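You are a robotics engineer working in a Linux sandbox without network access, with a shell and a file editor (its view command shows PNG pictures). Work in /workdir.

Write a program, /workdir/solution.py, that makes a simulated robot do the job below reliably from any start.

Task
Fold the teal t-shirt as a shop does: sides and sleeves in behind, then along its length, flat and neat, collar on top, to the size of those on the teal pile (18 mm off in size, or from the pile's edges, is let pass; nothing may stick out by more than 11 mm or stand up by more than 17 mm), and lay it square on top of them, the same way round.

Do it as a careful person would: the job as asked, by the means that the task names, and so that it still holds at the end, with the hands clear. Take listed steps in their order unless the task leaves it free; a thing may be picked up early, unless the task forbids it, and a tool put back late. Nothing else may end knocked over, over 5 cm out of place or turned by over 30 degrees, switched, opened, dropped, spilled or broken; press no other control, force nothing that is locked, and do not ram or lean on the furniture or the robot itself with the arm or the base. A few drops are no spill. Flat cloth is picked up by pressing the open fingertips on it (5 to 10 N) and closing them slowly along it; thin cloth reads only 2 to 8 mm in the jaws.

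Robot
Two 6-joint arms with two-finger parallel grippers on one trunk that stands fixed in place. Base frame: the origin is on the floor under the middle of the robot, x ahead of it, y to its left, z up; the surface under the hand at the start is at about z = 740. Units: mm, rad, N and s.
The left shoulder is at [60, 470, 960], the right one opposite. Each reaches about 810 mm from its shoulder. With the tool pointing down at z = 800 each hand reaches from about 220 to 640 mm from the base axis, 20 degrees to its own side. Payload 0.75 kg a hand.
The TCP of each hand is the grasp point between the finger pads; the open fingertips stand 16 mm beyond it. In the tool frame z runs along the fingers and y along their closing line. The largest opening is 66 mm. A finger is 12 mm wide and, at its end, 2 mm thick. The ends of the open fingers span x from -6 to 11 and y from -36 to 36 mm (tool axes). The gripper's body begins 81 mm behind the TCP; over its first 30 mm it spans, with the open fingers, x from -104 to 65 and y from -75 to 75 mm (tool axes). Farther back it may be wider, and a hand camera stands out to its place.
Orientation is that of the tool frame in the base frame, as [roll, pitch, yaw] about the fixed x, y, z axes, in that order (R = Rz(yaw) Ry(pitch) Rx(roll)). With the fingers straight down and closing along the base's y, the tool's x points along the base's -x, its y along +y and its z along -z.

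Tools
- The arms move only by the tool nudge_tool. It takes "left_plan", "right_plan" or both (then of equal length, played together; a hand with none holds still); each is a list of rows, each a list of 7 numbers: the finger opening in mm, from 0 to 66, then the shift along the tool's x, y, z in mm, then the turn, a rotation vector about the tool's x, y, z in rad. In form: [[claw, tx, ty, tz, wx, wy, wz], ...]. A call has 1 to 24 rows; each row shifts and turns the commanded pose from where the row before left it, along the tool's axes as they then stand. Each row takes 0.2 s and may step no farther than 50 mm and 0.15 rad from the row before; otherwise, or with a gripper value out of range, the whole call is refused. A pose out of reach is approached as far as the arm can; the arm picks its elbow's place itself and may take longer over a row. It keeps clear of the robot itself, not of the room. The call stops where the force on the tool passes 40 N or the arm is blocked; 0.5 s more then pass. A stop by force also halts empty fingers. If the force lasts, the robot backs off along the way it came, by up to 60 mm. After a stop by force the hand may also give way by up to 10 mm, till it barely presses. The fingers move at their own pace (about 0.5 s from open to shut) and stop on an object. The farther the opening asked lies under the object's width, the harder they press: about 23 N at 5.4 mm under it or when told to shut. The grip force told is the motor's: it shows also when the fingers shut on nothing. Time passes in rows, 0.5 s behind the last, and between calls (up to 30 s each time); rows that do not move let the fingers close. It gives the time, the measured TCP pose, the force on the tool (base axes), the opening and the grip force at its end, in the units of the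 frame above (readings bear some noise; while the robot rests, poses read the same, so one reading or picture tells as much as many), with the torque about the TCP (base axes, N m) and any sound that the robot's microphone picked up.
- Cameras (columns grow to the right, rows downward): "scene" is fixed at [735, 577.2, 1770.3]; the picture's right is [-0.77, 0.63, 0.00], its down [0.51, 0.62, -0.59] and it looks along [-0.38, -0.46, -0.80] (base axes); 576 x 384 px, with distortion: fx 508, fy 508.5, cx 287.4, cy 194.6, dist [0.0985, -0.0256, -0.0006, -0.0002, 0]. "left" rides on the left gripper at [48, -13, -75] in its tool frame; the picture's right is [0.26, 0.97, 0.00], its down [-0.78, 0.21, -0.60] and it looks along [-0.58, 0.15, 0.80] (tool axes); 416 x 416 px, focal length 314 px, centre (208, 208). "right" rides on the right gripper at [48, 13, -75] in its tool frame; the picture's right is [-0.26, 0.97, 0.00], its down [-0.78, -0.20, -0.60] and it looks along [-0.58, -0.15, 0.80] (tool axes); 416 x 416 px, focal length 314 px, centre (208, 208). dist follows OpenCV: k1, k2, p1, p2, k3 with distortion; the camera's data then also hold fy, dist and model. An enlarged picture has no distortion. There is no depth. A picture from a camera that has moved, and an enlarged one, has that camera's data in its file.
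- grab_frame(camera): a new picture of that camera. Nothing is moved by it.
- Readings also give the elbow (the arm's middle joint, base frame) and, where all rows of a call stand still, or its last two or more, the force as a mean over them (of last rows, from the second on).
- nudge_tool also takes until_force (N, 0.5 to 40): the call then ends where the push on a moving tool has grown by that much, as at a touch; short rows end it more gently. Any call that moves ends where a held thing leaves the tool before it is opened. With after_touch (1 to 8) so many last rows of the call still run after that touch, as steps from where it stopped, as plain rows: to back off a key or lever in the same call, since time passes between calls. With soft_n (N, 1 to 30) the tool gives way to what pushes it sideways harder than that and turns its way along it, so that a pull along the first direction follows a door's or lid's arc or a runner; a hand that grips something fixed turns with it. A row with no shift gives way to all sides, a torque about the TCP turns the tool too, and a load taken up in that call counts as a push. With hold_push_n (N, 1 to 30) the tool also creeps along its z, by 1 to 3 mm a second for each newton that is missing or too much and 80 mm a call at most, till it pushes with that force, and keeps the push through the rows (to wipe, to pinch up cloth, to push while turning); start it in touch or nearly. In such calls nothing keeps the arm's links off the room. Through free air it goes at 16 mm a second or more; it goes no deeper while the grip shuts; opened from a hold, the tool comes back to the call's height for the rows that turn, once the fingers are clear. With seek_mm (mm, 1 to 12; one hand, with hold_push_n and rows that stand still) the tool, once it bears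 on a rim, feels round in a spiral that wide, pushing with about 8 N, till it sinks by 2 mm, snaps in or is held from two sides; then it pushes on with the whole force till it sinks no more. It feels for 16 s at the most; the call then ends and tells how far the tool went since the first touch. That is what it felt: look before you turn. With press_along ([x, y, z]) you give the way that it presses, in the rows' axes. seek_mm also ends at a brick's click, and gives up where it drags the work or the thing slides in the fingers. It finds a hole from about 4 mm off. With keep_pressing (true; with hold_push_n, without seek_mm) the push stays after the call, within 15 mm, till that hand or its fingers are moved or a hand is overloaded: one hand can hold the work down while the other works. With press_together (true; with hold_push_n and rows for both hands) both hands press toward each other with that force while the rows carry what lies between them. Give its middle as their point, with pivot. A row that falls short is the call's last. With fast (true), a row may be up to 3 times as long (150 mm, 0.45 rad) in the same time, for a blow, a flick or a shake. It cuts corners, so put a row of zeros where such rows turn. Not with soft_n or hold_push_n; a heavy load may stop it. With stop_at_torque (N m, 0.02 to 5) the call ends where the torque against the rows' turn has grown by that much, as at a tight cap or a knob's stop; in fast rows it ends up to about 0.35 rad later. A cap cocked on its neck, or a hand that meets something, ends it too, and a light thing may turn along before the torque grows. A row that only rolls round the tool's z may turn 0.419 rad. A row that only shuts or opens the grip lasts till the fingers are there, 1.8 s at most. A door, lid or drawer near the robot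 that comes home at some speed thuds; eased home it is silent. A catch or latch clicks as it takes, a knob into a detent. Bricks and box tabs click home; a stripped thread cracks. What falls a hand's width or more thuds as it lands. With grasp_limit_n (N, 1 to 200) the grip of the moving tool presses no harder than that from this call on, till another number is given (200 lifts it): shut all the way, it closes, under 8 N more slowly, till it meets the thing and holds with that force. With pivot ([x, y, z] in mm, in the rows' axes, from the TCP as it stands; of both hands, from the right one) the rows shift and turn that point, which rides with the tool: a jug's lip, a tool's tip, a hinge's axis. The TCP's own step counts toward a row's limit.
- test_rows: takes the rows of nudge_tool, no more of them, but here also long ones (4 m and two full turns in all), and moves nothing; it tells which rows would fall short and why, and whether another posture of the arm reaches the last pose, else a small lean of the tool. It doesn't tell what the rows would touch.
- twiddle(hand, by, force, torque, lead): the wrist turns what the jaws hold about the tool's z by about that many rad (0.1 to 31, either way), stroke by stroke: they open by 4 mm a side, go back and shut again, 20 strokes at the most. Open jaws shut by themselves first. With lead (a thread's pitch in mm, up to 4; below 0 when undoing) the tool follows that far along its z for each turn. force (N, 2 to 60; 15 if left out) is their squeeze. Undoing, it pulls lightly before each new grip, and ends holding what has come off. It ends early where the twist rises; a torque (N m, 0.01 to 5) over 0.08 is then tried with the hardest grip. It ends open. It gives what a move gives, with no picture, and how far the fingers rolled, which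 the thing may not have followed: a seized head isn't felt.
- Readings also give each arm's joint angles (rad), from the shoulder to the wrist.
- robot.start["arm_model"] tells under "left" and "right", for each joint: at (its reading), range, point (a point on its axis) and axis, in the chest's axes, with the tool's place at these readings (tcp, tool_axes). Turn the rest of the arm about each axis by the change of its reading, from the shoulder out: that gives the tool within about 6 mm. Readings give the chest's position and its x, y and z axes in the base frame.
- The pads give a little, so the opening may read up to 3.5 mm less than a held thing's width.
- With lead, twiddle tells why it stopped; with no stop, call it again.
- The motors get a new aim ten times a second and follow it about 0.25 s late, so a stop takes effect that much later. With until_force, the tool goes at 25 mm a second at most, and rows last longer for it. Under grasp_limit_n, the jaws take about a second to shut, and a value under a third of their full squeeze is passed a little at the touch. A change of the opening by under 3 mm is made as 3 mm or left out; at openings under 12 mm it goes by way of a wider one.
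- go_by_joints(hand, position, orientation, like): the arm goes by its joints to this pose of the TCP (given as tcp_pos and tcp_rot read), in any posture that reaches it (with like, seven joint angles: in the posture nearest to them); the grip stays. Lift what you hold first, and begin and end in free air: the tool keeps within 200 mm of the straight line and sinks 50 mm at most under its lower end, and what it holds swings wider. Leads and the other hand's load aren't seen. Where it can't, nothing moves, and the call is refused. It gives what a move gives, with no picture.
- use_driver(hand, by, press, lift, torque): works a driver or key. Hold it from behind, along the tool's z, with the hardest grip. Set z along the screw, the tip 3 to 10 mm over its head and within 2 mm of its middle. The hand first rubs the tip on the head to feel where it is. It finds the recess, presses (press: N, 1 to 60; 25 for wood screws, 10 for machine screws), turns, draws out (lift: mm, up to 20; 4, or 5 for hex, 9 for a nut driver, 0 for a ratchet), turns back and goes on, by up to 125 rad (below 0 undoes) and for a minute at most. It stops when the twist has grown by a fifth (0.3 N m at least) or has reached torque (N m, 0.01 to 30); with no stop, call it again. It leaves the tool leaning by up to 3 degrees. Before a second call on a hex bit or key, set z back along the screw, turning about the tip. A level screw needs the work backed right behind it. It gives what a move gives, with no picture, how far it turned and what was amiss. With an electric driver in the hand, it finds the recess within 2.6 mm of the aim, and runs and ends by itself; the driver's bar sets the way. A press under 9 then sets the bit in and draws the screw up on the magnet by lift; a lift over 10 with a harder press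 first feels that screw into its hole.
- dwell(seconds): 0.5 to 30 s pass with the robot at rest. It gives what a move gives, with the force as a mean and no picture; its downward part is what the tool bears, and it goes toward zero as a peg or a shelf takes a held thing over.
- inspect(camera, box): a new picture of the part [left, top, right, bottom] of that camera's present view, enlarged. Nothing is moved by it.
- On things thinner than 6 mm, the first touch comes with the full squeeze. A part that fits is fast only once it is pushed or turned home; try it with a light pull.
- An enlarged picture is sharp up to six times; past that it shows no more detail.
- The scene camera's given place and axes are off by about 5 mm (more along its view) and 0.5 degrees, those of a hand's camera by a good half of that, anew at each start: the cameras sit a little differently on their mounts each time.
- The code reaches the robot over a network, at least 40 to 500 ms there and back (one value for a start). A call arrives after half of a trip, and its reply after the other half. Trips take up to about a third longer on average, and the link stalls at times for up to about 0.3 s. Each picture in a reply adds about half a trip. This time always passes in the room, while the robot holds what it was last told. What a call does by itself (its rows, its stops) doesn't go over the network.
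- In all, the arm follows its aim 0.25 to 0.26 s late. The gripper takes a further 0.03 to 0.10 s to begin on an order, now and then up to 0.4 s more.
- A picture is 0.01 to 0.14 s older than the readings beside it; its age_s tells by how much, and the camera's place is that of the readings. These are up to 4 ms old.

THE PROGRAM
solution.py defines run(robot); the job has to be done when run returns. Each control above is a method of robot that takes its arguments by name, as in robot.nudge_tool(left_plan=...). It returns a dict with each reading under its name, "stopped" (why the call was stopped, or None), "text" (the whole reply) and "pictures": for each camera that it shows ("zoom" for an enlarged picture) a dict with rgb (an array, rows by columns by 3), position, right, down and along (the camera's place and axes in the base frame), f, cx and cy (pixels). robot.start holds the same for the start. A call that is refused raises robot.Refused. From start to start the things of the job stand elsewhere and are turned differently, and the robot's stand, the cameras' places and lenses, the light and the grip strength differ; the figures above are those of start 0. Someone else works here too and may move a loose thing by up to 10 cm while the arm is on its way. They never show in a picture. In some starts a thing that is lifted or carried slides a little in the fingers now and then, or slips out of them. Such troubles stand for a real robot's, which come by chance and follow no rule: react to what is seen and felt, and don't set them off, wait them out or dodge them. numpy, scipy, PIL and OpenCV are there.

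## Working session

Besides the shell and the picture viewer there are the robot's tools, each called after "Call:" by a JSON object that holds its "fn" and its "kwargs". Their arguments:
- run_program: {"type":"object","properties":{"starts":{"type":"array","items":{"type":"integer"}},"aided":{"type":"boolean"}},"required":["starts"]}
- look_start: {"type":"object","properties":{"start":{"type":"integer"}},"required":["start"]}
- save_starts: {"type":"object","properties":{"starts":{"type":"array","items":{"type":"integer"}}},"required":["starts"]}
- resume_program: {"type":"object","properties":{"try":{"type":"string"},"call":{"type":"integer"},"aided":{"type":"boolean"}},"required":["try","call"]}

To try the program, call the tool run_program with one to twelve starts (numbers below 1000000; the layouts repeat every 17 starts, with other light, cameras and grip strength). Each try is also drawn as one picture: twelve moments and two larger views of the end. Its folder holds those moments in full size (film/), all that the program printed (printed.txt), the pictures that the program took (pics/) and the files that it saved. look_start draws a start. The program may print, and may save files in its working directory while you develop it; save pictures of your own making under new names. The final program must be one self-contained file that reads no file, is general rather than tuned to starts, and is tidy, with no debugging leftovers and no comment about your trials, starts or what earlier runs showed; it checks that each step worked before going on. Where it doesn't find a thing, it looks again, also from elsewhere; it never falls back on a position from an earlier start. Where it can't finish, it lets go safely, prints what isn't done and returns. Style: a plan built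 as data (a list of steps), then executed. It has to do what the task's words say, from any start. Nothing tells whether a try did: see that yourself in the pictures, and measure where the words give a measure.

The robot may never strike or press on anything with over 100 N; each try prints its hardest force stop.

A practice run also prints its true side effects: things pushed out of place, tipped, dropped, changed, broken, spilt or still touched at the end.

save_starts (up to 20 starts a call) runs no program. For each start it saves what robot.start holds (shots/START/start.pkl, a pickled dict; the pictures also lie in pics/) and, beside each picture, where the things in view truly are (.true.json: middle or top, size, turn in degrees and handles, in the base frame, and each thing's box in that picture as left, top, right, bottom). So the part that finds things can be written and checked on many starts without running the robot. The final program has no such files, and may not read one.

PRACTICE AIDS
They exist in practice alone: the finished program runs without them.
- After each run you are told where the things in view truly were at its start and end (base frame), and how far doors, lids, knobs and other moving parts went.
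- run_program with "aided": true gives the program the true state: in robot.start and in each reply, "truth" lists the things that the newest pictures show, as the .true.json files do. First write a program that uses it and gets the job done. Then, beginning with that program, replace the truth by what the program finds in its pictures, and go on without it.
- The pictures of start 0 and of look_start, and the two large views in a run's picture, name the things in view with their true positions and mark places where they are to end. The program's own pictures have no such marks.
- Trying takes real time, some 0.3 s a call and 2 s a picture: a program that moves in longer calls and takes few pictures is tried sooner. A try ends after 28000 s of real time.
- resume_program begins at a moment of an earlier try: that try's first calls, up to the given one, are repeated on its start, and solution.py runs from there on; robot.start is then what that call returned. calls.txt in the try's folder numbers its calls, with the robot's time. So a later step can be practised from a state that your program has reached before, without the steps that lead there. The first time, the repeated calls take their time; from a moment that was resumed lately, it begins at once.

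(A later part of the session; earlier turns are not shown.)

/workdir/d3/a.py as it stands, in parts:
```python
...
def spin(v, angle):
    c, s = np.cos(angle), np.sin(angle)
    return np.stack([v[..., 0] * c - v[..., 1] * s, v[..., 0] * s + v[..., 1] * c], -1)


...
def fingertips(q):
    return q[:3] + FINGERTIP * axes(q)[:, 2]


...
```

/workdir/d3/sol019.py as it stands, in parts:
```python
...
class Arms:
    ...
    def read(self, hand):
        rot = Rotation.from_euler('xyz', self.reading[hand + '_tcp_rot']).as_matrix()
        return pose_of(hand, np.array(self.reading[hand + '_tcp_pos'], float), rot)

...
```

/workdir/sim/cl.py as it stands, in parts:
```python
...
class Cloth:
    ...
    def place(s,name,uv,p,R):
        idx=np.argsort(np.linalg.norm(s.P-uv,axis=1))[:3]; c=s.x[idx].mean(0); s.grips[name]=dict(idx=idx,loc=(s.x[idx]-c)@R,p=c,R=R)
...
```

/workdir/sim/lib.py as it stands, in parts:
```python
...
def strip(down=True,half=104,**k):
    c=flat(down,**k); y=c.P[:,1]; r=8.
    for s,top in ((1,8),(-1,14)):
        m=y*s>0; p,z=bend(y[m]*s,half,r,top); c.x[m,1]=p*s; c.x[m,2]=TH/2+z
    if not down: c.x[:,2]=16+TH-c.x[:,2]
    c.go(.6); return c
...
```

Call:
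{"fn": "run_program", "kwargs": {"starts": [0], "aided": true}}

```text
start 0: the program ran to its end; ended at 8 s after 4 calls; force stops 0; side effects: none; picture: runs/020_start0/film.png
truly, at the start (base frame, mm): teal t-shirt middle [481.0, 137.0, 766.0], its own corners (two of the hem, then the upper outer ends) [[422.0, 136.0, 746.0], [464.0, 170.0, 742.0], [478.0, 102.0, 741.0], [534.0, 273.0, 747.0]], the middle of its top edge [533.0, 158.0, 742.0], 20% lying open; blue card box right side middle [433.0, 361.0, 741.0], turned to 0.0 degrees (shut 90.0, open 0.0); blue card box right front ear middle [331.0, 361.0, 741.0], turned to -0.0 degrees (shut 90.0, open 0.0); blue card box right back ear middle [532.0, 361.0, 741.0], turned to 0.0 degrees (shut 90.0, open 0.0); blue card box middle [433.0, 480.0, 741.0], turned -90.0 degrees; blue card box front wall middle [334.0, 480.0, 741.0], turned to -0.0 degrees (shut 90.0, open 0.0); blue card box wall top middle [308.0, 480.0, 741.0], turned to -0.0 degrees (shut 90.0, open 0.0); blue card box inner wall middle [283.0, 480.0, 741.0], turned to 0.0 degrees (shut 90.0, open 0.0); blue card box back wall middle [532.0, 480.0, 741.0], turned to -0.0 degrees (shut 90.0, open 0.0); blue card box right lid wing middle [629.0, 371.0, 741.0], turned to 0.0 degrees (shut 90.0, open 0.0); blue card box left side middle [433.0, 599.0, 741.0], turned to 0.0 degrees (shut 90.0, open 0.0); blue card box lid middle [626.0, 480.0, 741.0], turned to 0.0 degrees (shut 90.0, open 0.0); blue card box left front ear middle [331.0, 599.0, 741.0], turned to -0.0 degrees (shut 90.0, open 0.0); blue card box left back ear middle [532.0, 599.0, 741.0], turned to 0.0 degrees (shut 90.0, open 0.0)
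truly, at the end (base frame, mm): teal t-shirt middle [481.0, 137.0, 766.0], its own corners (two of the hem, then the upper outer ends) [[422.0, 136.0, 746.0], [464.0, 170.0, 742.0], [478.0, 102.0, 741.0], [534.0, 273.0, 747.0]], the middle of its top edge [533.0, 158.0, 742.0], 20% lying open; blue card box right side middle [433.0, 361.0, 741.0], turned to 0.0 degrees (shut 90.0, open 0.0); blue card box right front ear middle [331.0, 361.0, 741.0], turned to -0.0 degrees (shut 90.0, open 0.0); folded teal t-shirt middle [532.0, -530.0, 771.0], turned -99.0 degrees; blue card box right back ear middle [532.0, 361.0, 741.0], turned to 0.0 degrees (shut 90.0, open 0.0); folded teal t-shirt middle [541.0, -535.0, 750.0], turned -101.0 degrees; blue card box middle [433.0, 480.0, 741.0], turned -90.0 degrees; blue card box front wall middle [334.0, 480.0, 741.0], turned to -0.0 degrees (shut 90.0, open 0.0); blue card box wall top middle [308.0, 480.0, 741.0], turned to -0.0 degrees (shut 90.0, open 0.0); blue card box inner wall middle [283.0, 480.0, 741.0], turned to 0.0 degrees (shut 90.0, open 0.0); blue card box back wall middle [532.0, 480.0, 741.0], turned to -0.0 degrees (shut 90.0, open 0.0); blue card box right lid wing middle [629.0, 371.0, 741.0], turned to 0.0 degrees (shut 90.0, open 0.0); blue card box left side middle [433.0, 599.0, 741.0], turned to 0.0 degrees (shut 90.0, open 0.0); blue card box lid middle [626.0, 480.0, 741.0], turned to 0.0 degrees (shut 90.0, open 0.0); blue card box left front ear middle [331.0, 599.0, 741.0], turned to -0.0 degrees (shut 90.0, open 0.0); blue card box left back ear middle [532.0, 599.0, 741.0], turned to 0.0 degrees (shut 90.0, open 0.0)
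truly, parts that move: blue card box right side turns from 90 (shut) to 0 (open) degrees: 0 at the start, 0 to 0 on the way, 0 at the end; blue card box right front ear turns from 90 (shut) to 0 (open) degrees: -0 at the start, -0 to -0 on the way, -0 at the end; blue card box right back ear turns from 90 (shut) to 0 (open) degrees: 0 at the start, 0 to 0 on the way, 0 at the end; blue card box front wall turns from 90 (shut) to 0 (open) degrees: -0 at the start, -0 to -0 on the way, -0 at the end; blue card box wall top turns from 90 (shut) to 0 (open) degrees: -0 at the start, -0 to -0 on the way, -0 at the end; blue card box inner wall turns from 90 (shut) to 0 (open) degrees: 0 at the start, 0 to 0 on the way, 0 at the end; blue card box back wall turns from 90 (shut) to 0 (open) degrees: -0 at the start, -0 to -0 on the way, -0 at the end; blue card box right lid wing turns from 90 (shut) to 0 (open) degrees: 0 at the start, 0 to 0 on the way, 0 at the end
time_s: 6.3
left_tcp_pos: [389.4, 320.3, 1061.4]
left_tcp_rot: [3.126, -0.026, 3.14]
left_ft_force: [-0.1, 0.7, -0.4]
left_wrist_torque: [-0.05, -0.01, -0.01]
left_finger_gap: 66.0
left_gripper_force: 0.0
left_joint angles: [0.428, 0.028, 0.0, 1.534, -0.002, 1.611, 0.424]
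left_elbow: [122.1, 441.7, 1258.1]
right_tcp_pos: [399.9, -298.3, 990.3]
right_tcp_rot: [-3.131, -0.028, -3.14]
right_ft_force: [2.7, 2.9, -0.2]
right_wrist_torque: [-0.02, -0.02, -0.05]
right_finger_gap: 66.0
right_gripper_force: 0.2
right_joint angles: [0.466, 0.113, 0.0, 1.663, 0.003, 1.395, 0.463]
right_elbow: [142.8, -427.9, 1251.1]
chest position: [0.2, -0.0, 960.0]
chest axes: [[1.0, -0.0001, 0.0], [0.0001, 1.0, 0.0], [0.0, 0.0, 1.0]]
time_s: 7.3
left_tcp_pos: [389.4, 320.3, 1061.6]
left_tcp_rot: [3.128, -0.026, 3.14]
left_ft_force: [-1.0, 0.6, -1.5]
left_mean force: [-0.73, 0.52, -1.05]
left_wrist_torque: [-0.05, -0.02, -0.02]
left_finger_gap: 66.0
left_gripper_force: 0.0
left_joint angles: [0.428, 0.028, 0.0, 1.532, -0.002, 1.613, 0.426]
left_elbow: [122.1, 441.7, 1258.1]
right_tcp_pos: [399.6, -298.4, 990.1]
right_tcp_rot: [-3.131, -0.028, -3.14]
right_ft_force: [2.5, 2.1, 0.8]
right_mean force: [3.02, 1.62, 0.19]
right_wrist_torque: [-0.02, 0.05, -0.06]
right_finger_gap: 66.0
right_gripper_force: 0.0
right_joint angles: [0.466, 0.113, 0.0, 1.665, 0.003, 1.395, 0.463]
right_elbow: [142.8, -427.9, 1251.1]
right joints allow a turn about the tool's z of: [2.443, -3.491]
chest position: [0.2, -0.0, 960.0]
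chest axes: [[1.0, 0.0, 0.0], [0.0, 1.0, 0.0], [0.0, 0.0, 1.0]]
time_s: 8.1
left_tcp_pos: [389.4, 320.1, 1061.7]
left_tcp_rot: [3.128, -0.026, 3.14]
left_ft_force: [-0.5, 0.8, -1.0]
left_wrist_torque: [-0.02, -0.05, 0.01]
left_finger_gap: 66.0
left_gripper_force: 0.1
left_joint angles: [0.428, 0.028, 0.0, 1.532, -0.002, 1.613, 0.426]
left_elbow: [122.1, 441.7, 1258.1]
right_tcp_pos: [399.6, -298.5, 990.1]
right_tcp_rot: [-3.131, -0.028, -3.14]
right_ft_force: [3.3, 1.6, 0.4]
right_wrist_torque: [-0.01, 0.04, -0.06]
right_finger_gap: 66.0
right_gripper_force: 0.1
right_joint angles: [0.466, 0.113, 0.0, 1.665, 0.003, 1.395, 0.463]
right_elbow: [142.8, -427.9, 1251.1]
chest position: [0.2, -0.0, 960.0]
chest axes: [[1.0, 0.0, 0.0], [0.0, 1.0, 0.0], [0.0, 0.0, 1.0]]
```

Call:
{"fn": "run_program", "kwargs": {"starts": [1], "aided": true}}

```text
start 1: the program ran to its end; ended at 9 s after 4 calls; force stops 0; side effects: none; picture: runs/021_start1/film.png
truly, at the start (base frame, mm): teal t-shirt middle [368.0, -62.0, 766.0], its own corners (two of the hem, then the upper outer ends) [[322.0, -101.0, 746.0], [333.0, -48.0, 742.0], [387.0, -91.0, 741.0], [323.0, 77.0, 747.0]], the middle of its top edge [395.0, -14.0, 742.0], 20% lying open; blue card box right front ear middle [232.0, 261.0, 741.0], turned to -0.0 degrees (shut 90.0, open 0.0); blue card box right side middle [333.0, 261.0, 741.0], turned to 0.0 degrees (shut 90.0, open 0.0); blue card box right back ear middle [432.0, 261.0, 741.0], turned to 0.0 degrees (shut 90.0, open 0.0); blue card box front wall middle [234.0, 380.0, 741.0], turned to -0.0 degrees (shut 90.0, open 0.0); folded teal t-shirt middle [460.0, -521.0, 771.0], turned -58.0 degrees; blue card box wall top middle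 [208.0, 380.0, 741.0], turned to -0.0 degrees (shut 90.0, open 0.0); blue card box middle [333.0, 380.0, 741.0], turned -90.0 degrees; blue card box inner wall middle [183.0, 380.0, 741.0], turned to 0.0 degrees (shut 90.0, open 0.0); folded teal t-shirt middle [466.0, -512.0, 750.0], turned -61.0 degrees; blue card box right lid wing middle [529.0, 271.0, 741.0], turned to 0.0 degrees (shut 90.0, open 0.0)
truly, at the end (base frame, mm): teal t-shirt middle [368.0, -62.0, 766.0], its own corners (two of the hem, then the upper outer ends) [[322.0, -101.0, 746.0], [333.0, -48.0, 742.0], [387.0, -91.0, 741.0], [323.0, 77.0, 747.0]], the middle of its top edge [395.0, -14.0, 742.0], 20% lying open; folded teal t-shirt middle [460.0, -521.0, 771.0], turned -58.0 degrees; folded teal t-shirt middle [466.0, -512.0, 750.0], turned -61.0 degrees; blue card box right front ear middle [232.0, 261.0, 741.0], turned to -0.0 degrees (shut 90.0, open 0.0); blue card box right side middle [333.0, 261.0, 741.0], turned to 0.0 degrees (shut 90.0, open 0.0); blue card box right back ear middle [432.0, 261.0, 741.0], turned to 0.0 degrees (shut 90.0, open 0.0)
truly, parts that move: blue card box right front ear turns from 90 (shut) to 0 (open) degrees: -0 at the start, -0 to -0 on the way, -0 at the end; blue card box right side turns from 90 (shut) to 0 (open) degrees: 0 at the start, 0 to 0 on the way, 0 at the end; blue card box right back ear turns from 90 (shut) to 0 (open) degrees: 0 at the start, 0 to 0 on the way, 0 at the end; blue card box front wall turns from 90 (shut) to 0 (open) degrees: -0 at the start, -0 to -0 on the way, -0 at the end; blue card box wall top turns from 90 (shut) to 0 (open) degrees: -0 at the start, -0 to -0 on the way, -0 at the end; blue card box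 inner wall turns from 90 (shut) to 0 (open) degrees: 0 at the start, 0 to 0 on the way, 0 at the end; blue card box right lid wing turns from 90 (shut) to 0 (open) degrees: 0 at the start, 0 to 0 on the way, 0 at the end
time_s: 6.2
left_tcp_pos: [265.2, 117.7, 1107.4]
left_tcp_rot: [3.124, -0.01, 3.14]
left_ft_force: [-1.3, 2.0, -1.2]
left_wrist_torque: [-0.02, -0.05, 0.01]
left_finger_gap: 66.0
left_gripper_force: 0.0
left_joint angles: [1.044, 0.204, 0.0, 1.148, 0.0, 1.81, 1.04]
left_elbow: [119.9, 366.8, 1241.8]
right_tcp_pos: [400.4, -299.4, 990.6]
right_tcp_rot: [-3.131, -0.023, 3.138]
right_ft_force: [2.6, 2.2, -0.1]
right_wrist_torque: [-0.02, 0.0, -0.03]
right_finger_gap: 66.0
right_gripper_force: 0.1
right_joint angles: [0.464, 0.11, 0.0, 1.665, 0.0, 1.391, 0.468]
right_elbow: [142.9, -428.9, 1252.0]
chest position: [0.0, 0.1, 960.0]
chest axes: [[1.0, 0.0, 0.0], [0.0, 1.0, 0.0], [0.0, 0.0, 1.0]]
time_s: 7.5
left_tcp_pos: [265.3, 117.6, 1107.5]
left_tcp_rot: [3.124, -0.01, 3.14]
left_ft_force: [-2.1, 2.2, -2.7]
left_mean force: [-1.37, 2.74, -1.66]
left_wrist_torque: [-0.02, 0.0, 0.0]
left_finger_gap: 66.0
left_gripper_force: 0.1
left_joint angles: [1.044, 0.204, 0.0, 1.147, 0.0, 1.81, 1.04]
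left_elbow: [119.9, 366.8, 1241.8]
right_tcp_pos: [400.0, -299.5, 990.3]
right_tcp_rot: [-3.131, -0.023, 3.138]
right_ft_force: [2.4, 0.2, 0.9]
right_mean force: [2.88, 1.4, 0.45]
right_wrist_torque: [-0.05, 0.02, -0.05]
right_finger_gap: 66.0
right_gripper_force: 0.1
right_joint angles: [0.464, 0.11, 0.0, 1.669, 0.0, 1.389, 0.466]
right_elbow: [142.0, -429.0, 1252.0]
right joints allow a turn about the tool's z of: [2.443, -3.491]
chest position: [0.0, 0.1, 960.0]
chest axes: [[1.0, 0.0, 0.0], [0.0, 1.0, 0.0], [0.0, 0.0, 1.0]]
time_s: 8.6
left_tcp_pos: [265.3, 117.5, 1107.6]
left_tcp_rot: [3.124, -0.01, 3.14]
left_ft_force: [-1.5, 2.7, -2.1]
left_wrist_torque: [-0.03, -0.04, 0.02]
left_finger_gap: 66.0
left_gripper_force: 0.0
left_joint angles: [1.044, 0.204, 0.0, 1.147, 0.0, 1.812, 1.04]
left_elbow: [119.9, 366.8, 1241.8]
right_tcp_pos: [399.9, -299.6, 990.3]
right_tcp_rot: [-3.129, -0.023, 3.138]
right_ft_force: [3.6, 2.0, 0.3]
right_wrist_torque: [-0.04, 0.03, -0.06]
right_finger_gap: 66.0
right_gripper_force: 0.1
right_joint angles: [0.464, 0.11, 0.0, 1.669, 0.0, 1.389, 0.466]
right_elbow: [142.0, -429.0, 1252.0]
chest position: [0.0, 0.1, 960.0]
chest axes: [[1.0, 0.0, 0.0], [0.0, 1.0, 0.0], [0.0, 0.0, 1.0]]
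```

```bash
cd /workdir; ls -d runs/02*; stat -c '%y %n' runs/02*/began.txt runs/02*/ended.txt runs/02*/calls.txt
```

```text
runs/020_start0
runs/021_start1
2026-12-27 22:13:12.381560913 +0000 runs/020_start0/began.txt
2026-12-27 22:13:49.774228742 +0000 runs/021_start1/began.txt
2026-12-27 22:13:21.123724145 +0000 runs/020_start0/ended.txt
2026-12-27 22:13:57.156405705 +0000 runs/021_start1/ended.txt
1970-01-01 00:00:00.000000000 +0000 runs/020_start0/calls.txt
1970-01-01 00:00:00.000000000 +0000 runs/021_start1/calls.txt
```

```bash
cd /workdir; for s in 17 18 19 21 22 23 24 26 28 30 32 33; do echo -n "$s "; for f in m0 m2 m4 m5 f0 f1 p g1h g1; do echo -n "$f=$(stat -c '%y' runs/019_start$s/$f.png 2>/dev/null | cut -c12-19) "; done; echo -n "end=$(stat -c '%y' runs/019_start$s/log.txt | cut -c12-19) "; grep '^ t ' runs/019_start$s/log.txt | tail -1 | cut -c1-9; done; grep -h "^PAIR\|^FETCHED" runs/019_start*/log.txt | grep -A1 FETCHED | grep -v '^--'
```

```text
17 m0=21:05:28 m2=21:16:47 m4=21:21:06 m5=21:26:23 f0=21:33:22 f1=21:37:58 p=21:38:09 g1h=21:48:37 g1=21:51:00 end=21:53:39  t 392.8 
18 m0=21:04:54 m2=21:16:44 m4=21:22:48 m5=21:26:56 f0=21:32:47 f1=21:37:40 p=21:37:51 g1h=21:48:39 g1=21:50:43 end=21:53:58  t 351.9 
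19 m0=21:05:25 m2=21:14:59 m4=21:19:53 m5=21:24:19 f0=21:29:02 f1=21:33:07 p=21:33:16 g1h=21:38:10 g1=21:41:13 end=21:44:21  t 329.9 
21 m0=21:04:58 m2=21:17:10 m4=21:22:56 m5=21:27:01 f0=21:34:29 f1=21:38:33 p=21:38:44 g1h=21:48:07 g1=21:50:26 end=21:54:13  t 380.4 
22 m0=21:04:51 m2=21:16:51 m4=21:21:27 m5=21:26:55 f0=21:34:11 f1=21:38:40 p=21:38:52 g1h=21:49:16 g1=21:52:48 end=21:59:56  t 495.2 
23 m0=21:05:00 m2=21:16:19 m4=21:20:57 m5=21:25:32 f0=21:31:32 f1=21:38:30 p=21:38:40 g1h=21:48:01 g1=21:50:11 end=21:53:41  t 378.4 
24 m0=21:05:26 m2=21:17:16 m4=21:22:46 m5=21:27:08 f0=21:33:07 f1=21:37:00 p=21:37:11 g1h=21:44:30 g1= end=21:46:26  t 307.5 
26 m0=21:04:59 m2=21:15:21 m4=21:20:52 m5=21:25:37 f0=21:32:11 f1=21:36:37 p=21:36:49 g1h=21:44:15 g1=21:48:36 end=21:51:37  t 393.2 
28 m0=21:04:55 m2=21:17:54 m4=21:25:03 m5=21:29:29 f0=21:37:24 f1=21:41:45 p=21:41:57 g1h=21:49:49 g1=21:52:57 end=21:59:03  t 474.3 
30 m0=21:05:26 m2=21:15:26 m4=21:20:04 m5=21:24:25 f0=21:35:12 f1=21:39:28 p=21:39:41 g1h=21:47:41 g1=21:50:04 end=21:53:58  t 364.1 
32 m0=21:05:20 m2=21:16:01 m4=21:19:56 m5=21:23:50 f0=21:28:50 f1=21:34:08 p=21:34:18 g1h=21:44:39 g1=21:48:45 end=21:52:50  t 368.3 
33 m0=21:05:18 m2=21:18:33 m4=21:23:51 m5=21:27:25 f0=21:33:25 f1=21:38:26 p=21:38:36 g1h=21:46:05 g1=21:49:44 end=21:51:43  t 350.2 
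FETCHED [ 390.41 -265.21    0.27] [ 388.   -256.06    0.22] 9
PAIR [385.6 113.7] 94.6 0.106
FETCHED [ 388.28 -263.83    0.27] [ 388.   -248.59    0.22] 14
PAIR [395.2 122. ] 116.8 0.133
FETCHED [ 398.27 -263.44    0.25] [ 388.   -254.46    0.22] 12
PAIR [388.2 119.6] 100.3 0.175
FETCHED [ 387.35 -271.9     0.23] [ 388.   -264.57    0.22] 7
PAIR [384.  105.2] 118.9 0.09
FETCHED [ 394.66 -276.5     0.17] [ 388.   -255.32    0.22] 20
PAIR [397.9 116.4] 94.9 0.132
FETCHED [ 392.18 -256.88    0.21] [ 388.   -254.88    0.22] 4
PAIR [390.6 115.7] 110.8 0.129
FETCHED [ 393.27 -287.46    0.19] [ 388.   -275.01    0.22] 12
PAIR [393.2  96.2] 98.0 0.164
FETCHED [ 393.28 -267.03    0.28] [ 388.   -260.69    0.22] 8
PAIR [397.5 114. ] 111.4 0.118
FETCHED [ 392.38 -268.73    0.19] [ 388.   -256.76    0.22] 12
PAIR [395.8 115.2] 96.0 0.136
FETCHED [ 398.33 -268.32    0.24] [ 388.   -259.48    0.22] 12
PAIR [395.3 112. ] 115.8 0.098
FETCHED [ 389.18 -265.67    0.29] [ 388.   -256.34    0.22] 10
PAIR [393.3 113.1] 97.9 0.136
FETCHED [ 381.93 -272.93    0.24] [ 388.   -258.1     0.22] 14
PAIR [396.  114.8] 114.6 0.118
```

```bash
cd /workdir; cat > endp.py <<'E'
import sys,re,numpy as np,ast
exec(open('d3/a.py').read())
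num=lambda t:np.array([float(x) for x in re.findall(r'-?\d+\.?\d*(?:e-?\d+)?',t)])
def hands(l):
    return {p.strip()[0]:num(p) for p in l.split('|')[1:]}
np.set_printoptions(suppress=True,linewidth=250)
for s in sys.argv[2].split(','):
    L=open(f'/workdir/runs/{sys.argv[1]}_start{s}/log.txt').read().split('\n'); on=False
    for l in L:
        if l.startswith('FETCHED'): place=num(l)[:3]
        if l.startswith('PAIR'): span=num(l)[2]
        if l.startswith('FOLD'): v=num(l); skew,end=v[0],v[-2:]; head=place[2]+.7*skew; print(s,'place',place,'skew',skew)
        if l.startswith('HANG'): on=True; k=0
        if l.startswith('PILE'): on=False
        if on and l.startswith(' t '):
            h=hands(l); k+=1
            if len(h)<2 or k<3 or k>7: continue
            o=''
            for c,sg in (('l',1),('r',-1)):
                p=fingertips(h[c][:6]); d=spin(p[:2]-end,-head)-[0,sg*(span-1)/2]
                o+=f" {c} {np.append(d,p[2]-781).round().astype(int)} e{np.append(spin(h[c][6:8],-head),h[c][8]).round().astype(int)} Fz {h[c][11]:.0f} lean {np.linalg.norm(h[c][3:5]):.2f}".ljust(58)
            print('   ',k,o)
E
python3 endp.py 019 17,18,19,21,23,26,30,32,33
```

```text
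17 place [ 390.41 -265.21    0.27] skew -0.046
    3  l [233   4 243] e[ -8  -7 -19] Fz 0 lean 1.36             r [239   9 243] e[  6   4 -23] Fz -2 lean 1.38           
    4  l [46  5 41] e[-1 -3 -7] Fz 1 lean 0.79                   r [42  6 43] e[10  7 -7] Fz 0 lean 0.83                  
    5  l [ 5 -3 28] e[ 5 -6  4] Fz 2 lean 0.84                   r [ 4  0 18] e[14  7 -5] Fz 3 lean 0.85                  
    6  l [ 5 -2 22] e[ 9 -8  8] Fz 6 lean 0.86                   r [ 1  0 17] e[15  7 -5] Fz 5 lean 0.85                  
    7  l [-10   1  16] e[14 -5  3] Fz 4 lean 0.84                r [-21  -1  14] e[12  6 -9] Fz 0 lean 0.86               
18 place [ 388.28 -263.83    0.27] skew -0.02
    3  l [236   1 254] e[-3  1 -5] Fz -0 lean 1.29               r [238   4 244] e[  8   2 -18] Fz -2 lean 1.22           
    4  l [40 -1 42] e[-1  0  2] Fz 1 lean 0.77                   r [37  3 41] e[ 7  4 -6] Fz -2 lean 0.75                 
    5  l [ 6  1 18] e[4 0 3] Fz 3 lean 0.75                      r [ 4  1 21] e[11  4 -2] Fz 2 lean 0.75                  
    6  l [ 5  1 16] e[8 1 2] Fz 3 lean 0.74                      r [ 1  1 17] e[12  4 -1] Fz 3 lean 0.75                  
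    7  l [-17   1  11] e[ 6  0 -3] Fz 1 lean 0.75                r [-22   1  13] e[10  4 -5] Fz -2 lean 0.75              
19 place [ 398.27 -263.44    0.25] skew -0.023
    3  l [239   1 233] e[  7  -3 -27] Fz -2 lean 1.35            r [238   2 243] e[  1  -5 -20] Fz -2 lean 1.37           
    4  l [40  3 50] e[ 8  0 -2] Fz 1 lean 0.79                   r [40  7 39] e[ 3  1 -8] Fz -1 lean 0.81                 
    5  l [10  2 19] e[17  2  0] Fz 3 lean 0.78                   r [ 3 -1 21] e[ 6  1 -5] Fz 3 lean 0.79                  
    6  l [ 8 -1 17] e[25  2 -1] Fz 4 lean 0.79                   r [ 4  0 19] e[ 8  0 -3] Fz 4 lean 0.79                  
    7  l [-25  -2  13] e[10  1 -5] Fz 1 lean 0.78                r [-21   0  15] e[ 4  0 -7] Fz -1 lean 0.79              
21 place [ 387.35 -271.9     0.23] skew -0.049
    3  l [238   7 234] e[  8  -1 -25] Fz -3 lean 1.34            r [236  11 253] e[0 3 3] Fz -1 lean 1.28                 
    4  l [36  1 48] e[ 6 -1 -2] Fz 0 lean 0.76                   r [39 -3 41] e[ 0 -1  5] Fz -2 lean 0.75                 
    5  l [12 -2 25] e[17 -2  6] Fz 5 lean 0.76                   r [ 4 -1 19] e[ 4 -2  7] Fz 1 lean 0.73                  
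    6  l [10 -3 21] e[27 -5  9] Fz 6 lean 0.77                   r [ 2 -2 18] e[ 6 -3  9] Fz 3 lean 0.73                  
    7  l [-17  -3  16] e[21 -4  4] Fz 5 lean 0.77                r [-22  -1  15] e[ 2 -1  6] Fz -2 lean 0.73              
23 place [ 392.18 -256.88    0.21] skew -0.032
    3  l [232   2 246] e[ -9  -4 -11] Fz -1 lean 1.30            r [240   7 245] e[ 10   1 -17] Fz -1 lean 1.26           
    4  l [44  4 45] e[-2 -2  1] Fz 1 lean 0.70                   r [40  2 43] e[13  2 -4] Fz -1 lean 0.76                 
    5  l [14  0 20] e[12 -1  4] Fz 3 lean 0.69                   r [ 3 -1 20] e[16  2 -1] Fz 1 lean 0.75                  
    6  l [ 5 -2 20] e[16 -3  6] Fz 3 lean 0.70                   r [ 0  0 16] e[15  2 -1] Fz 1 lean 0.75                  
    7  l [-28   0  11] e[ 3 -2 -3] Fz 2 lean 0.68                r [-23   1  13] e[13  4 -5] Fz -3 lean 0.75              
26 place [ 393.28 -267.03    0.28] skew -0.068
    3  l [232   5 241] e[ -8  -6 -21] Fz -1 lean 1.29            r [239  13 243] e[ 10   6 -22] Fz -1 lean 1.28           
    4  l [42  7 41] e[-4 -2 -7] Fz -0 lean 0.76                  r [40  0 42] e[12  3 -8] Fz 0 lean 0.78                  
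    5  l [ 7  0 20] e[ 3 -3 -3] Fz 2 lean 0.75                   r [ 2  2 20] e[14  5 -5] Fz 3 lean 0.78                  
    6  l [ 6 -2 20] e[ 8 -5  1] Fz 2 lean 0.77                   r [ 2  1 18] e[15  6 -4] Fz 5 lean 0.79                  
    7  l [-19  -2  13] e[ 3 -4 -6] Fz 1 lean 0.76                r [-21   1  14] e[13  6 -9] Fz -1 lean 0.78              
30 place [ 398.33 -268.32    0.24] skew -0.028
    3  l [236   2 250] e[ -1   0 -12] Fz -1 lean 1.40            r [240   6 244] e[ 11   4 -19] Fz -1 lean 1.32           
    4  l [42  4 38] e[ 4  4 -6] Fz 0 lean 0.76                   r [34  1 38] e[  8   4 -10] Fz -2 lean 0.77              
    5  l [ 2 -2 19] e[ 7  4 -4] Fz 2 lean 0.78                   r [ 3  0 22] e[12  4 -5] Fz 2 lean 0.77                  
    6  l [ 1  1 16] e[ 8  4 -4] Fz 2 lean 0.76                   r [ 1  1 20] e[12  5 -3] Fz 3 lean 0.77                  
    7  l [-19   2  12] e[ 7  6 -9] Fz 1 lean 0.75                r [-22   1  15] e[11  6 -8] Fz -2 lean 0.77              
32 place [ 389.18 -265.67    0.29] skew -0.016
    3  l [231  -1 250] e[ -8   0 -10] Fz 1 lean 1.35             r [236  -1 244] e[  1  -7 -16] Fz -2 lean 1.33           
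    4  l [46  2 41] e[ 1  2 -2] Fz 1 lean 0.80                   r [43  6 46] e[ 7 -1 -1] Fz -0 lean 0.83                 
    5  l [ 1 -3 23] e[ 1 -1  4] Fz 1 lean 0.84                   r [ 3 -2 19] e[10 -3  2] Fz 5 lean 0.85                  
    6  l [ 0  0 12] e[ 2 -2  0] Fz 2 lean 0.84                   r [ 2 -1 17] e[12 -4  2] Fz 7 lean 0.84                  
    7  l [-9  1 10] e[11  0 -2] Fz 3 lean 0.84                   r [-19   1  13] e[11 -2 -2] Fz 3 lean 0.85               
33 place [ 381.93 -272.93    0.24] skew -0.04
    3  l [239   5 241] e[  6   0 -21] Fz -1 lean 1.31            r [239   8 244] e[ 10   5 -18] Fz -2 lean 1.29           
    4  l [37  2 40] e[ 5  1 -8] Fz 1 lean 0.76                   r [39  4 41] e[12  8 -7] Fz -1 lean 0.78                 
    5  l [ 4  1 19] e[ 9  1 -5] Fz 2 lean 0.74                   r [ 5 -1 20] e[17  7 -3] Fz 4 lean 0.76                  
    6  l [ 4  0 17] e[14  1 -5] Fz 4 lean 0.74                   r [ 2 -1 19] e[20  6 -1] Fz 7 lean 0.76                  
    7  l [-21  -1  14] e[ 8  1 -8] Fz 1 lean 0.74                r [-24   0  13] e[13  7 -7] Fz -0 lean 0.76              
```

```bash
cd /workdir; for s in 17 19 21 26 30 33 18 23; do echo "$s $(grep -h '^layout' runs/019_start$s/log.txt | grep -o "'halves': ([0-9, ]*)\|'short': [-0-9]*\|'lean1': [-0-9.]*" | tr '\n' ' ')"; grep -h "^F0\|^F1\|^PACKET" runs/019_start$s/log.txt | sed -e 's/  */ /g; s/\. / /g; s/\.\]/]/g; s/\[ /[/g; s/, / /g'; done; sed -n 1,200p sim/u7.py | head -120; ls sim
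```

```text
17 'halves': (104, 99) 'lean1': 0.0 'short': 3 
F0 [289 103] [-0.169 0.986] [2 2 1 -1 -1 -2 -1 -0 0 -1 -0 -0 -1 -1 0 1 1 0 1 1] [274 273 273 274 274 275 275 276 275] [-250 231] [-85 -96]
F1 [424 -127] [-0.152 0.988] [180 182 184 185 182 182 184 185 185 187 188 189 190 192 194 196 195] [0 481] [168 -5]
PACKET g1 [390.41 -265.21 0.27] len [-125 118] edges [-90 -98 -105 -110 -113 -117 -115] [95 94 99 102 106 109 99] emblem [-44 -2]
19 'halves': (103, 103) 'lean1': 0.0 'short': 3 
F0 [289 103] [-0.206 0.979] [2 1 1 -1 -0 -1 -1 -0 -1 1 0 0 0 0 0 -0 0 0 0 -1] [268 267 266 265 265 264 262 260 259] [-250 227] [-89 -92]
F1 [436 -120] [-0.197 0.98 ] [200 198 196 195 192 191 193 191 192 193 194 194 197 198 199 203 203] [-0 475] [161 -2]
PACKET g1 [398.27 -263.44 0.25] len [-118 124] edges [-91 -93 -98 -100 -105 -109 -108] [97 104 107 111 113 116 113] emblem [-29 1]
21 'halves': (104, 99) 'lean1': -0.15 'short': 3 
F0 [288 103] [-0.148 0.989] [1 2 -0 -0 -1 -2 0 0 1 0 1 0 -0 0 -0 1 1 -1 -0 -1] [279 277 277 275 275 275 272 271 272] [-256 227] [-92 -108]
F1 [420 -137] [-0.139 0.99 ] [185 184 184 181 180 178 181 182 182 184 186 186 188 190 191 191 188] [-0 485] [166 -19]
PACKET g1 [387.35 -271.9 0.23] len [-121 123] edges [-90 -93 -98 -99 -102 -104 -98] [98 105 111 116 116 114 106] emblem [-43 14]
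26 'halves': (107, 102) 'lean1': 0.0 'short': -3 
F0 [290 104] [-0.2 0.98] [6 3 -0 0 -1 -2 -1 -1 -2 -1 1 1 1 1 0 0 0 0 -2 -4] [276 275 275 276 276 276 278 278 276] [-256 222] [-93 -98]
F1 [443 -126] [-0.185 0.983] [199 197 195 192 189 188 191 189 190 192 194 196 198 200 202 205 206] [0 475] [165 -7]
PACKET g1 [393.28 -267.03 0.28] len [-125 123] edges [-92 -103 -110 -116 -121 -131 -109] [100 98 102 105 110 113 112] emblem [-39 2]
30 'halves': (104, 99) 'lean1': -0.15 'short': -3 
F0 [289 103] [-0.147 0.989] [2 1 0 1 -0 -1 -0 -1 -1 -1 0 1 0 1 0 -1 1 -0 -1 -2] [274 273 274 273 271 273 273 269 269] [-253 227] [-90 -98]
F1 [425 -132] [-0.126 0.992] [193 193 191 190 188 188 188 188 189 192 192 195 195 196 197 194 196] [-0 480] [166 -9]
PACKET g1 [398.33 -268.32 0.24] len [-121 118] edges [-91 -92 -95 -98 -98 -103 -93] [96 101 111 117 123 126 121] emblem [-39 13]
33 'halves': (103, 103) 'lean1': -0.15 'short': -3 
F0 [290 104] [-0.163 0.987] [3 2 1 -0 -0 -1 -1 -1 -2 -2 -1 -0 0 1 1 1 1 0 1 -2] [274 273 274 275 274 274 273 273 270] [-251 228] [-92 -96]
F1 [433 -127] [-0.158 0.987] [199 199 197 196 194 191 194 194 196 197 197 198 199 201 201 203 201] [0 478] [164 -6]
PACKET g1 [381.93 -272.93 0.24] len [-121 124] edges [-95 -102 -103 -106 -110 -115 -119] [97 98 101 106 110 113 115] emblem [-36 5]
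18 'halves': (107, 102) 'lean1': 0.0 'short': 3 
F0 [296 104] [-0.163 0.987] [3 2 0 -1 -1 -1 -2 -2 -1 1 0 1 0 1 1 0 -1 -1 -2 -3] [277 276 276 273 272 271 270 268 268] [-245 235] [-83 -102]
F1 [432 -118] [-0.152 0.988] [191 188 186 185 184 181 184 184 187 189 191 193 194 195 196 199 201] [0 478] [163 -11]
PACKET g1 [388.28 -263.83 0.27] len [-121 124] edges [-95 -104 -113 -119 -129 -137 -109] [97 104 109 115 118 121 121] emblem [-38 -2]
23 'halves': (103, 103) 'lean1': -0.15 'short': 3 
F0 [292 104] [-0.16 0.987] [1 0 1 -0 -2 -1 -0 0 1 1 1 0 1 0 0 -1 -0 -1 -0 -1] [270 268 266 265 262 262 261 261 261] [-248 233] [-84 -97]
F1 [430 -124] [-0.161 0.987] [191 189 189 187 184 183 181 182 184 185 187 187 189 191 191 192 192] [-0 477] [166 -7]
PACKET g1 [392.18 -256.88 0.21] len [-119 124] edges [-91 -99 -105 -112 -118 -126 -108] [102 113 126 138 150 159 146] emblem [-39 -6]
from u import *
import sys
def job(k):
    (dL,dR,inset,col),lb,h,seed=k; r=np.random.default_rng(seed)
    c=taper(lb,100,col,h); X=225+234; y=(100+col)/2-inset; e=r.normal(0,1.5,(2,2)); P={n:A([X,s*y])+e[i] for i,(n,s) in enumerate(S.items())}
    d=dict(L=dL,R=dR)
    for n in S: pinch(c,n,P[n],1.57)
    c.go(.3); Q=lambda x,z,f=0,l=0:{n:(A([P[n][0]-X+x,P[n][1],z]),frame(1.57,(l,-S[n]*np.sign(d[n])*max(abs(d[n])-f,0)))) for n in S}
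    c.path([Q(X+24,60,9),Q(X+84,170,9),Q(X+120,260,9),Q(X+120,261,0)]); c.go(1.5); E=X+120-236
    c.path([Q(E+dx,z,f,.3*dx/210) for dx,z,f in ((210,203,.1),(151,138,.2),(85,74,.3),(38,38,.3),(0,18,.3))],150); c.go(.3); c.drop()
    e=A(edges2(c)[0]); return judge(c)[0][0],judge(c)[1],int(e[0,2].mean()),int(e[1,2].mean()),int(c.x[:,2].max())
if __name__=='__main__':
    M=[(13,20.,1),(16,20.,2),(14,17.,3),(17,17.,4)]
    for v in eval(sys.argv[1]):
        print(v,pmap(job,[(v,*m) for m in M]),flush=True)
cl.py
lib.py
t1.py
t2.py
t3.py
t4.py
t5.py
t6.py
t7.py
t8.py
twin.py
u.py
u1.py
u2.py
u3.py
u4.py
u5.py
u6.py
u7.py
w1.py
w2.py
w3.py
```

```bash
cd /workdir/sim; cat u.py; cat u6.py; sed -n 1,80p cl.py | cut -c1-200
```

```text
from lib import *
import time,pickle,copy
def edges2(c,u0=0.,ang=0.,org=(0,0)):
    """left/right edges of chest and hem halves at stations from the nose"""
    R=frame(ang)[:2,:2]; x=(c.x[:,:2]-org)@R; E=c.E; pts=np.vstack([x[E[:,0]]*(1-f)+x[E[:,1]]*f for f in (0,.33,.66)]); S_=np.concatenate([c.P[E[:,0],0]*(1-f)+c.P[E[:,1],0]*f for f in (0,.33,.66)])
    x0=x[:,0].min(); out=[]
    for sel in (S_>237,S_<237):
        row=[]
        for d in (30,110,190):
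            p=pts[sel&(np.abs(pts[:,0]-x0-d)<14),1]; row.append((int(p.min()),int(p.max())) if len(p) else (0,0))
        out.append(row)
    return out,x0,x[c.P[:,0]>470,0].mean(),x[c.P[:,0]<1,0].max()
def line(c,**k):
    e,x0,col,hem=edges2(c,**k); f=lambda r:' '.join(f'{b-a}({(a+b)//2:+d})' for a,b in r)
    return f'chest {f(e[0])} | hem {f(e[1])} | nose {x0:.0f} col {col-x0:.0f} hem {hem-x0:.0f} z{c.x[:,2].max():.0f}'
def base(lb,half,seed=0,**k):
    fn=f'/tmp/strip_{lb}_{half}_{seed}_{k}.pkl'
    if os.path.exists(fn): return pickle.load(open(fn,'rb'))
    c=strip(False,half,lb=lb,seed=seed,**k); pickle.dump(c,open(fn,'wb')); return c
def taper(lb,hem,col,h=20.,mc=.6,mu=.8):
    fn=f'/tmp/tp_{lb}_{hem}_{col}_{h}_{mc}_{mu}.pkl'
    if os.path.exists(fn): return pickle.load(open(fn,'rb'))
    c=flat(False,lb=lb,h=h,mc=mc,mu=mu); P=c.P
    for s,top in ((1,8),(-1,14)):
        e=A([455.,s*(col-hem)]); e/=np.linalg.norm(e); n=A([-e[1],e[0]])*s; o=A([0,s*hem]); t=(P-o)@n; m=(P[:,1]*s>0)
        p,z=bend(t[m],0.,8.,top); c.x[m,:2]=P[m]+np.outer(p-t[m],n)+[225,0]; c.x[m,2]=TH/2+z
    c.x[:,2]=16+TH-c.x[:,2]; c.go(.6); pickle.dump(c,open(fn+str(os.getpid()),'wb')); os.rename(fn+str(os.getpid()),fn); return c
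def pinch(c,name,p,yaw=1.57,w=44.,layers=2,only=None):
    """gathers the cloth between the fingers into a ridge, then holds its upper part"""
    R=frame(yaw); cl,rd=R[:,1],R[:,0]; q=c.x-[*p[:2],0]; a,b=q@cl,q@rd; ok=np.ones(c.n,bool) if only is None else only
    cand=list(np.flatnonzero((np.hypot(a,b)<c.h*.9)&ok)); idx=[]
    for _ in range(layers):
        if not cand: break
        k=max(cand,key=lambda k:c.x[k,2]); same=np.linalg.norm(c.P-c.P[k],axis=1)<c.h*1.9; cand=[j for j in cand if not same[j]]
        dd=np.where(same&ok,np.hypot(a/(w/2),b/13),9); idx+=list(np.argsort(dd)[:4])
    idx=A(idx); z=c.x[idx,2]; base=max(z.min()-8,TH/2); to=A([*p[:2],0])+np.outer(np.clip(a[idx],-3,3),cl)+np.outer(b[idx],rd); to[:,2]=base+(w/2-np.abs(a[idx]))*.9+(z-z.min())*.3
    to[:,2]+=max(0,TH/2-to[:,2].min()); p=A([*p[:2],base]); c.grips[name]=dict(idx=idx,loc=(c.x[idx]-p)@R,to=(to-p)@R,p=p,R=R)
def judge(c,**k):
    e,x0,col,hem=edges2(c,**k); e=A(e); lo,hi=e[...,0].min(0),e[...,1].max(0)
    return (hi-lo).tolist(),int(hi.max()-lo.min())
from u import *
import sys
def job(k):
    (oL,oR,inset,col,w),lb,h,seed=k; r=np.random.default_rng(seed)
    c=taper(lb,100,col,h); X=225+234; y=(100+col)/2-inset; e=r.normal(0,1.5,(2,2)); P={n:A([X,s*y])+e[i] for i,(n,s) in enumerate(S.items())}
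    off=dict(L=oL,R=oR)
    for n in S: pinch(c,n,P[n],1.57+off[n],w)
    c.go(.3); Q=lambda x,z,f=0,l=0:{n:(A([P[n][0]-X+x,P[n][1],z]),frame(1.57,(l,-S[n]*max(.7-f,0)))) for n in S}
    c.path([Q(X+24,60,9),Q(X+84,170,9),Q(X+120,260,9),Q(X+120,261,0)]); c.go(1.5); E=X+120-236
    c.path([Q(E+dx,z,f,.3*dx/210) for dx,z,f in ((210,203,.1),(151,138,.2),(85,74,.3),(38,38,.3),(0,18,.3))],150); c.go(.3); c.drop()
    e=A(edges2(c)[0]); return judge(c)[1],int(np.ptp(e[0,2])),int(np.ptp(e[1,2])),int(e[0,2].mean()-e[1,2].mean()),int(c.x[:,2].max())
if __name__=='__main__':
    M=[(13,20.,1),(16,20.,2),(14,17.,3),(17,17.,4)]
    for v in eval(sys.argv[1]):
        print(v,pmap(job,[(v,*m) for m in M]),flush=True)
"""surrogate cloth: mm, s, unit mass per vertex; table z=0; material coords (s from hem, y)"""
import os; os.environ['OMP_NUM_THREADS']=os.environ['OPENBLAS_NUM_THREADS']='1'
import numpy as np,cv2,scipy.sparse as sp
from scipy.spatial import Delaunay,cKDTree
from scipy.spatial.transform import Rotation as Rot
cv2.setNumThreads(1)
HALF=[(0,0),(0,175),(283,175),(280,226),(358,272),(412,215),(440,150),(479,55),(467,30),(465,0)]
POLY=np.array(HALF+[(s,-y) for s,y in HALF[-2:0:-1]],float); G=9810.; DT=1e-3; TH=3.5
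def mesh(h):
    P=[a+(b-a)*k/n for a,b in zip(POLY,np.roll(POLY,-1,0)) for n in [max(1,round(np.linalg.norm(b-a)/h))] for k in range(n)]
    nb=len(P); c=POLY.astype('f4')
    for j in range(-20,21):
        for i in range(40):
            p=((i+.5*(j%2))*h,j*h*.866)
            if cv2.pointPolygonTest(c,p,True)>.5*h: P.append(p)
    P=np.array(P)
    for it in range(6):
        T=Delaunay(P).simplices; T=T[[cv2.pointPolygonTest(c,tuple(P[t].mean(0)),True)>1 for t in T]]
        E=np.unique(np.sort(np.vstack([T[:,[0,1]],T[:,[1,2]],T[:,[2,0]]]),1),axis=0)
        if it<5:
            A=sp.coo_matrix((np.ones(len(E)),E.T),(len(P),)*2); A=(A+A.T).tocsr(); P[nb:]=((A@P)/np.array(A.sum(1)))[nb:]
    return P,T,E
def dot(a,b): return a[0]*b[0]+a[1]*b[1]+a[2]*b[2]
def cross(a,b): return np.array([a[1]*b[2]-a[2]*b[1],a[2]*b[0]-a[0]*b[2],a[0]*b[1]-a[1]*b[0]])
class Cloth:
    def __init__(s,h=20.,lb=12.,mu=.8,mc=.6,damp=3.,seed=0):
        P,T,E=mesh(h); s.P,s.T,s.E=P,T,E; n=s.n=len(P); s.h,s.mu,s.mc,s.damp=h,mu,mc,damp
        s.rest=np.linalg.norm(P[E[:,0]]-P[E[:,1]],axis=1); m=len(E)
        s.D=sp.csr_matrix((np.tile([1.,-1.],m),E.ravel(),np.arange(m+1)*2),(m,n)); s.DT=s.D.T.tocsr()
        opp={}
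        for t in T:
            for k in range(3): opp.setdefault(tuple(sorted((t[k],t[(k+1)%3]))),[]).append(t[(k+2)%3])
        I,V=[],[]; cr=lambda a,b:abs(a[0]*b[1]-a[1]*b[0]); cot=lambda a,b:a@b/cr(a,b)
        for (a,b),o in opp.items():
            if len(o)==2:
                c,d=o; e=P[b]-P[a]; c1,c2,c3,c4=cot(e,P[c]-P[a]),cot(e,P[d]-P[a]),cot(-e,P[c]-P[b]),cot(-e,P[d]-P[b])
                I+=[a,b,c,d]; V+=list(np.array([c3+c4,c1+c2,-c1-c3,-c2-c4])/np.sqrt((cr(e,P[c]-P[a])+cr(e,P[d]-P[a]))/2))
        K=sp.csr_matrix((V,I,np.arange(len(I)//4+1)*4),(len(I)//4,n)); s.Q=(K.T@K).tocsr()*(G*lb**3/(h*h*.866))*1.2
        s.far=np.linalg.norm(P[:,None]-P[T].mean(1)[None],axis=2)>1.25*h
        s.x=np.column_stack([P,np.full(n,TH/2)])+np.random.default_rng(seed).normal(0,.05,(n,3)); s.v=np.zeros((n,3)); s.t=0
        s.key=np.zeros(0,int); s.side=np.zeros(0); s.slip=np.zeros((3,0)); s.box=None; s.grips={}; s.pull=0; s.frames=[]
    def contacts(s):
        x,T=s.x,s.T; X=x.T; pr=cKDTree(x).sparse_distance_matrix(cKDTree(x[T].mean(1)),s.h*.62+5,output_type='ndarray'); i,t=pr['i'],pr['j']
        k=s.far[i,t]; i,t=i[k],t[k]; A=X[:,T[:,0]]; e1=X[:,T[:,1]]-A; e2=X[:,T[:,2]]-A; N=cross(e1,e2); a2=dot(N,N); g1=cross(e2,N)/a2; g2=cross(N,e1)/a2; N/=np.sqrt(a2)
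        r=X[:,i]-A[:,t]; b1,b2,d=dot(r,g1[:,t]),dot(r,g2[:,t]),dot(r,N[:,t]); B=np.array([1-b1-b2,b1,b2]); lo=B.min(0)
        k=(lo>-.2)&(np.abs(d)<TH+5); key=i[k]*len(T)+t[k]; o=np.argsort(key); k=np.flatnonzero(k)[o]; key=key[o]; i,t,B,d,lo=i[k],t[k],B[:,k],d[k],lo[k]
        side=np.sign(d); slip=np.zeros((3,len(i)))
        if len(s.key):
            j=np.minimum(np.searchsorted(s.key,key),len(s.key)-1); old=s.key[j]==key; keep=old&(np.abs(d)<2.5)&(lo>0); side[keep]=s.side[j[keep]]; slip[:,old]=s.slip[:,j[old]]
        s.key,s.side,s.slip=key,side,slip; s.N=N[:,t]*side; s.w=np.clip(1+lo*5,0,1)
        s.C=sp.csr_matrix((np.vstack([np.ones(len(i)),-B]).T.ravel(),np.column_stack([i,T[t]]).ravel(),np.arange(len(i)+1)*4),(len(i),s.n)); s.CT=s.C.T
    def step(s,held,at):
        x,v=s.x,s.v; y=x+v*.0004; d=s.D@y; l=np.sqrt(np.einsum('ij,ij->i',d,d)); e=l-s.rest
        f=s.DT@(d*(np.where(e>0,-2.2e5*e,-5e4*e)/l)[:,None])-s.Q@(x+v*.01); f[:,2]-=G
        if len(s.key):
            r=(s.C@x).T; u=(s.C@v).T; un=dot(u,s.N); pen=TH-dot(r,s.N); fn=np.maximum(np.minimum(pen,2.5)*4e4-un*40,0)*(pen>0)*s.w
            u=u-un*s.N; s.slip+=u*DT; ft=s.slip*3e4+u*30; k=np.minimum(1,s.mc*fn/(np.sqrt(dot(ft,ft))+1e-6)); s.slip*=k
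            f+=s.CT@np.ascontiguousarray((s.N*fn-ft*k).T)
        v=v*(1-s.damp*DT)+f*DT; y=x+v*DT
        pen=np.maximum(TH/2-y[:,2],0); mv=v[:,:2]*DT; y[:,2]+=pen; y[:,:2]-=mv*np.minimum(1,s.mu*pen/(np.hypot(mv[:,0],mv[:,1])+1e-9))[:,None]
        if s.box is not None:
            c,hf,rr=s.box[:3]; Rb=frame(s.box[3] if len(s.box)>3 else 0.); q=(y-c)@Rb; o=np.sign(q)*np.maximum(np.abs(q)-(hf-rr),0); dd=np.linalg.norm(o,axis=1)+1e-9; k=np.flatnonzero(dd<rr+TH/2)
            N=(o[k]/dd[k,None])@Rb.T; pen=(rr+TH/2-dd[k])[:,None]; mv=(y-x)[k]; mv-=N*(mv*N).sum(1)[:,None]; cor=N*pen-mv*np.minimum(1,s.mu*pen/(np.linalg.norm(mv,axis=1)[:,None]+1e-9)); y[k]+=cor; s.
        if len(held): y[held]=at
        s.v=(y-x)/DT; s.x=y; s.t+=1
    def grab(s,name,p,R,w=34.,layers=1,only=None):
        """p fingertip point, R hand frame (column 1 = closing line)"""
        cl=R[:,1]*[1,1,0]; cl/=np.linalg.norm(cl); rd=np.cross(cl,[0,0,1.]); q=s.x-[*p[:2],0]; a,b=q@cl,q@rd
        ok=np.ones(s.n,bool) if only is None else only; cand=list(np.flatnonzero((np.hypot(a,b)<s.h*.9)&ok)); idx=[]
        for _ in range(layers):
            if not cand: break
            k=max(cand,key=lambda k:s.x[k,2]); same=np.linalg.norm(s.P-s.P[k],axis=1)<s.h*1.9; cand=[c for c in cand if not same[c]]
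            dd=np.where(same&ok,np.hypot(a/(w/2),b/11),9); idx+=[j for j in np.argsort(dd)[:4 if w>40 else 3]]
        idx=np.array(idx); z=s.x[idx,2]; base=max(z.min()-8,TH/2); to=np.array([*p[:2],0])+np.outer(np.clip(a[idx],-3,3),cl)+np.outer(b[idx],rd); to[:,2]=base+np.maximum(w/2-np.abs(a[idx]),0)*.8+(z-z.
        p=np.array([*p[:2],base]); s.grips[name]=dict(idx=idx,loc=(s.x[idx]-p)@R,to=(to-p)@R,p=p,R=R)
    def place(s,name,uv,p,R):
        idx=np.argsort(np.linalg.norm(s.P-uv,axis=1))[:3]; c=s.x[idx].mean(0); s.grips[name]=dict(idx=idx,loc=(s.x[idx]-c)@R,p=c,R=R)
    def go(s,sec,**to):
        """to[name]=(p,R) or p"""
        n=max(1,int(sec/DT/10)); gs=list(s.grips.items()); held=np.concatenate([g['idx'] for _,g in gs]) if gs else []
```

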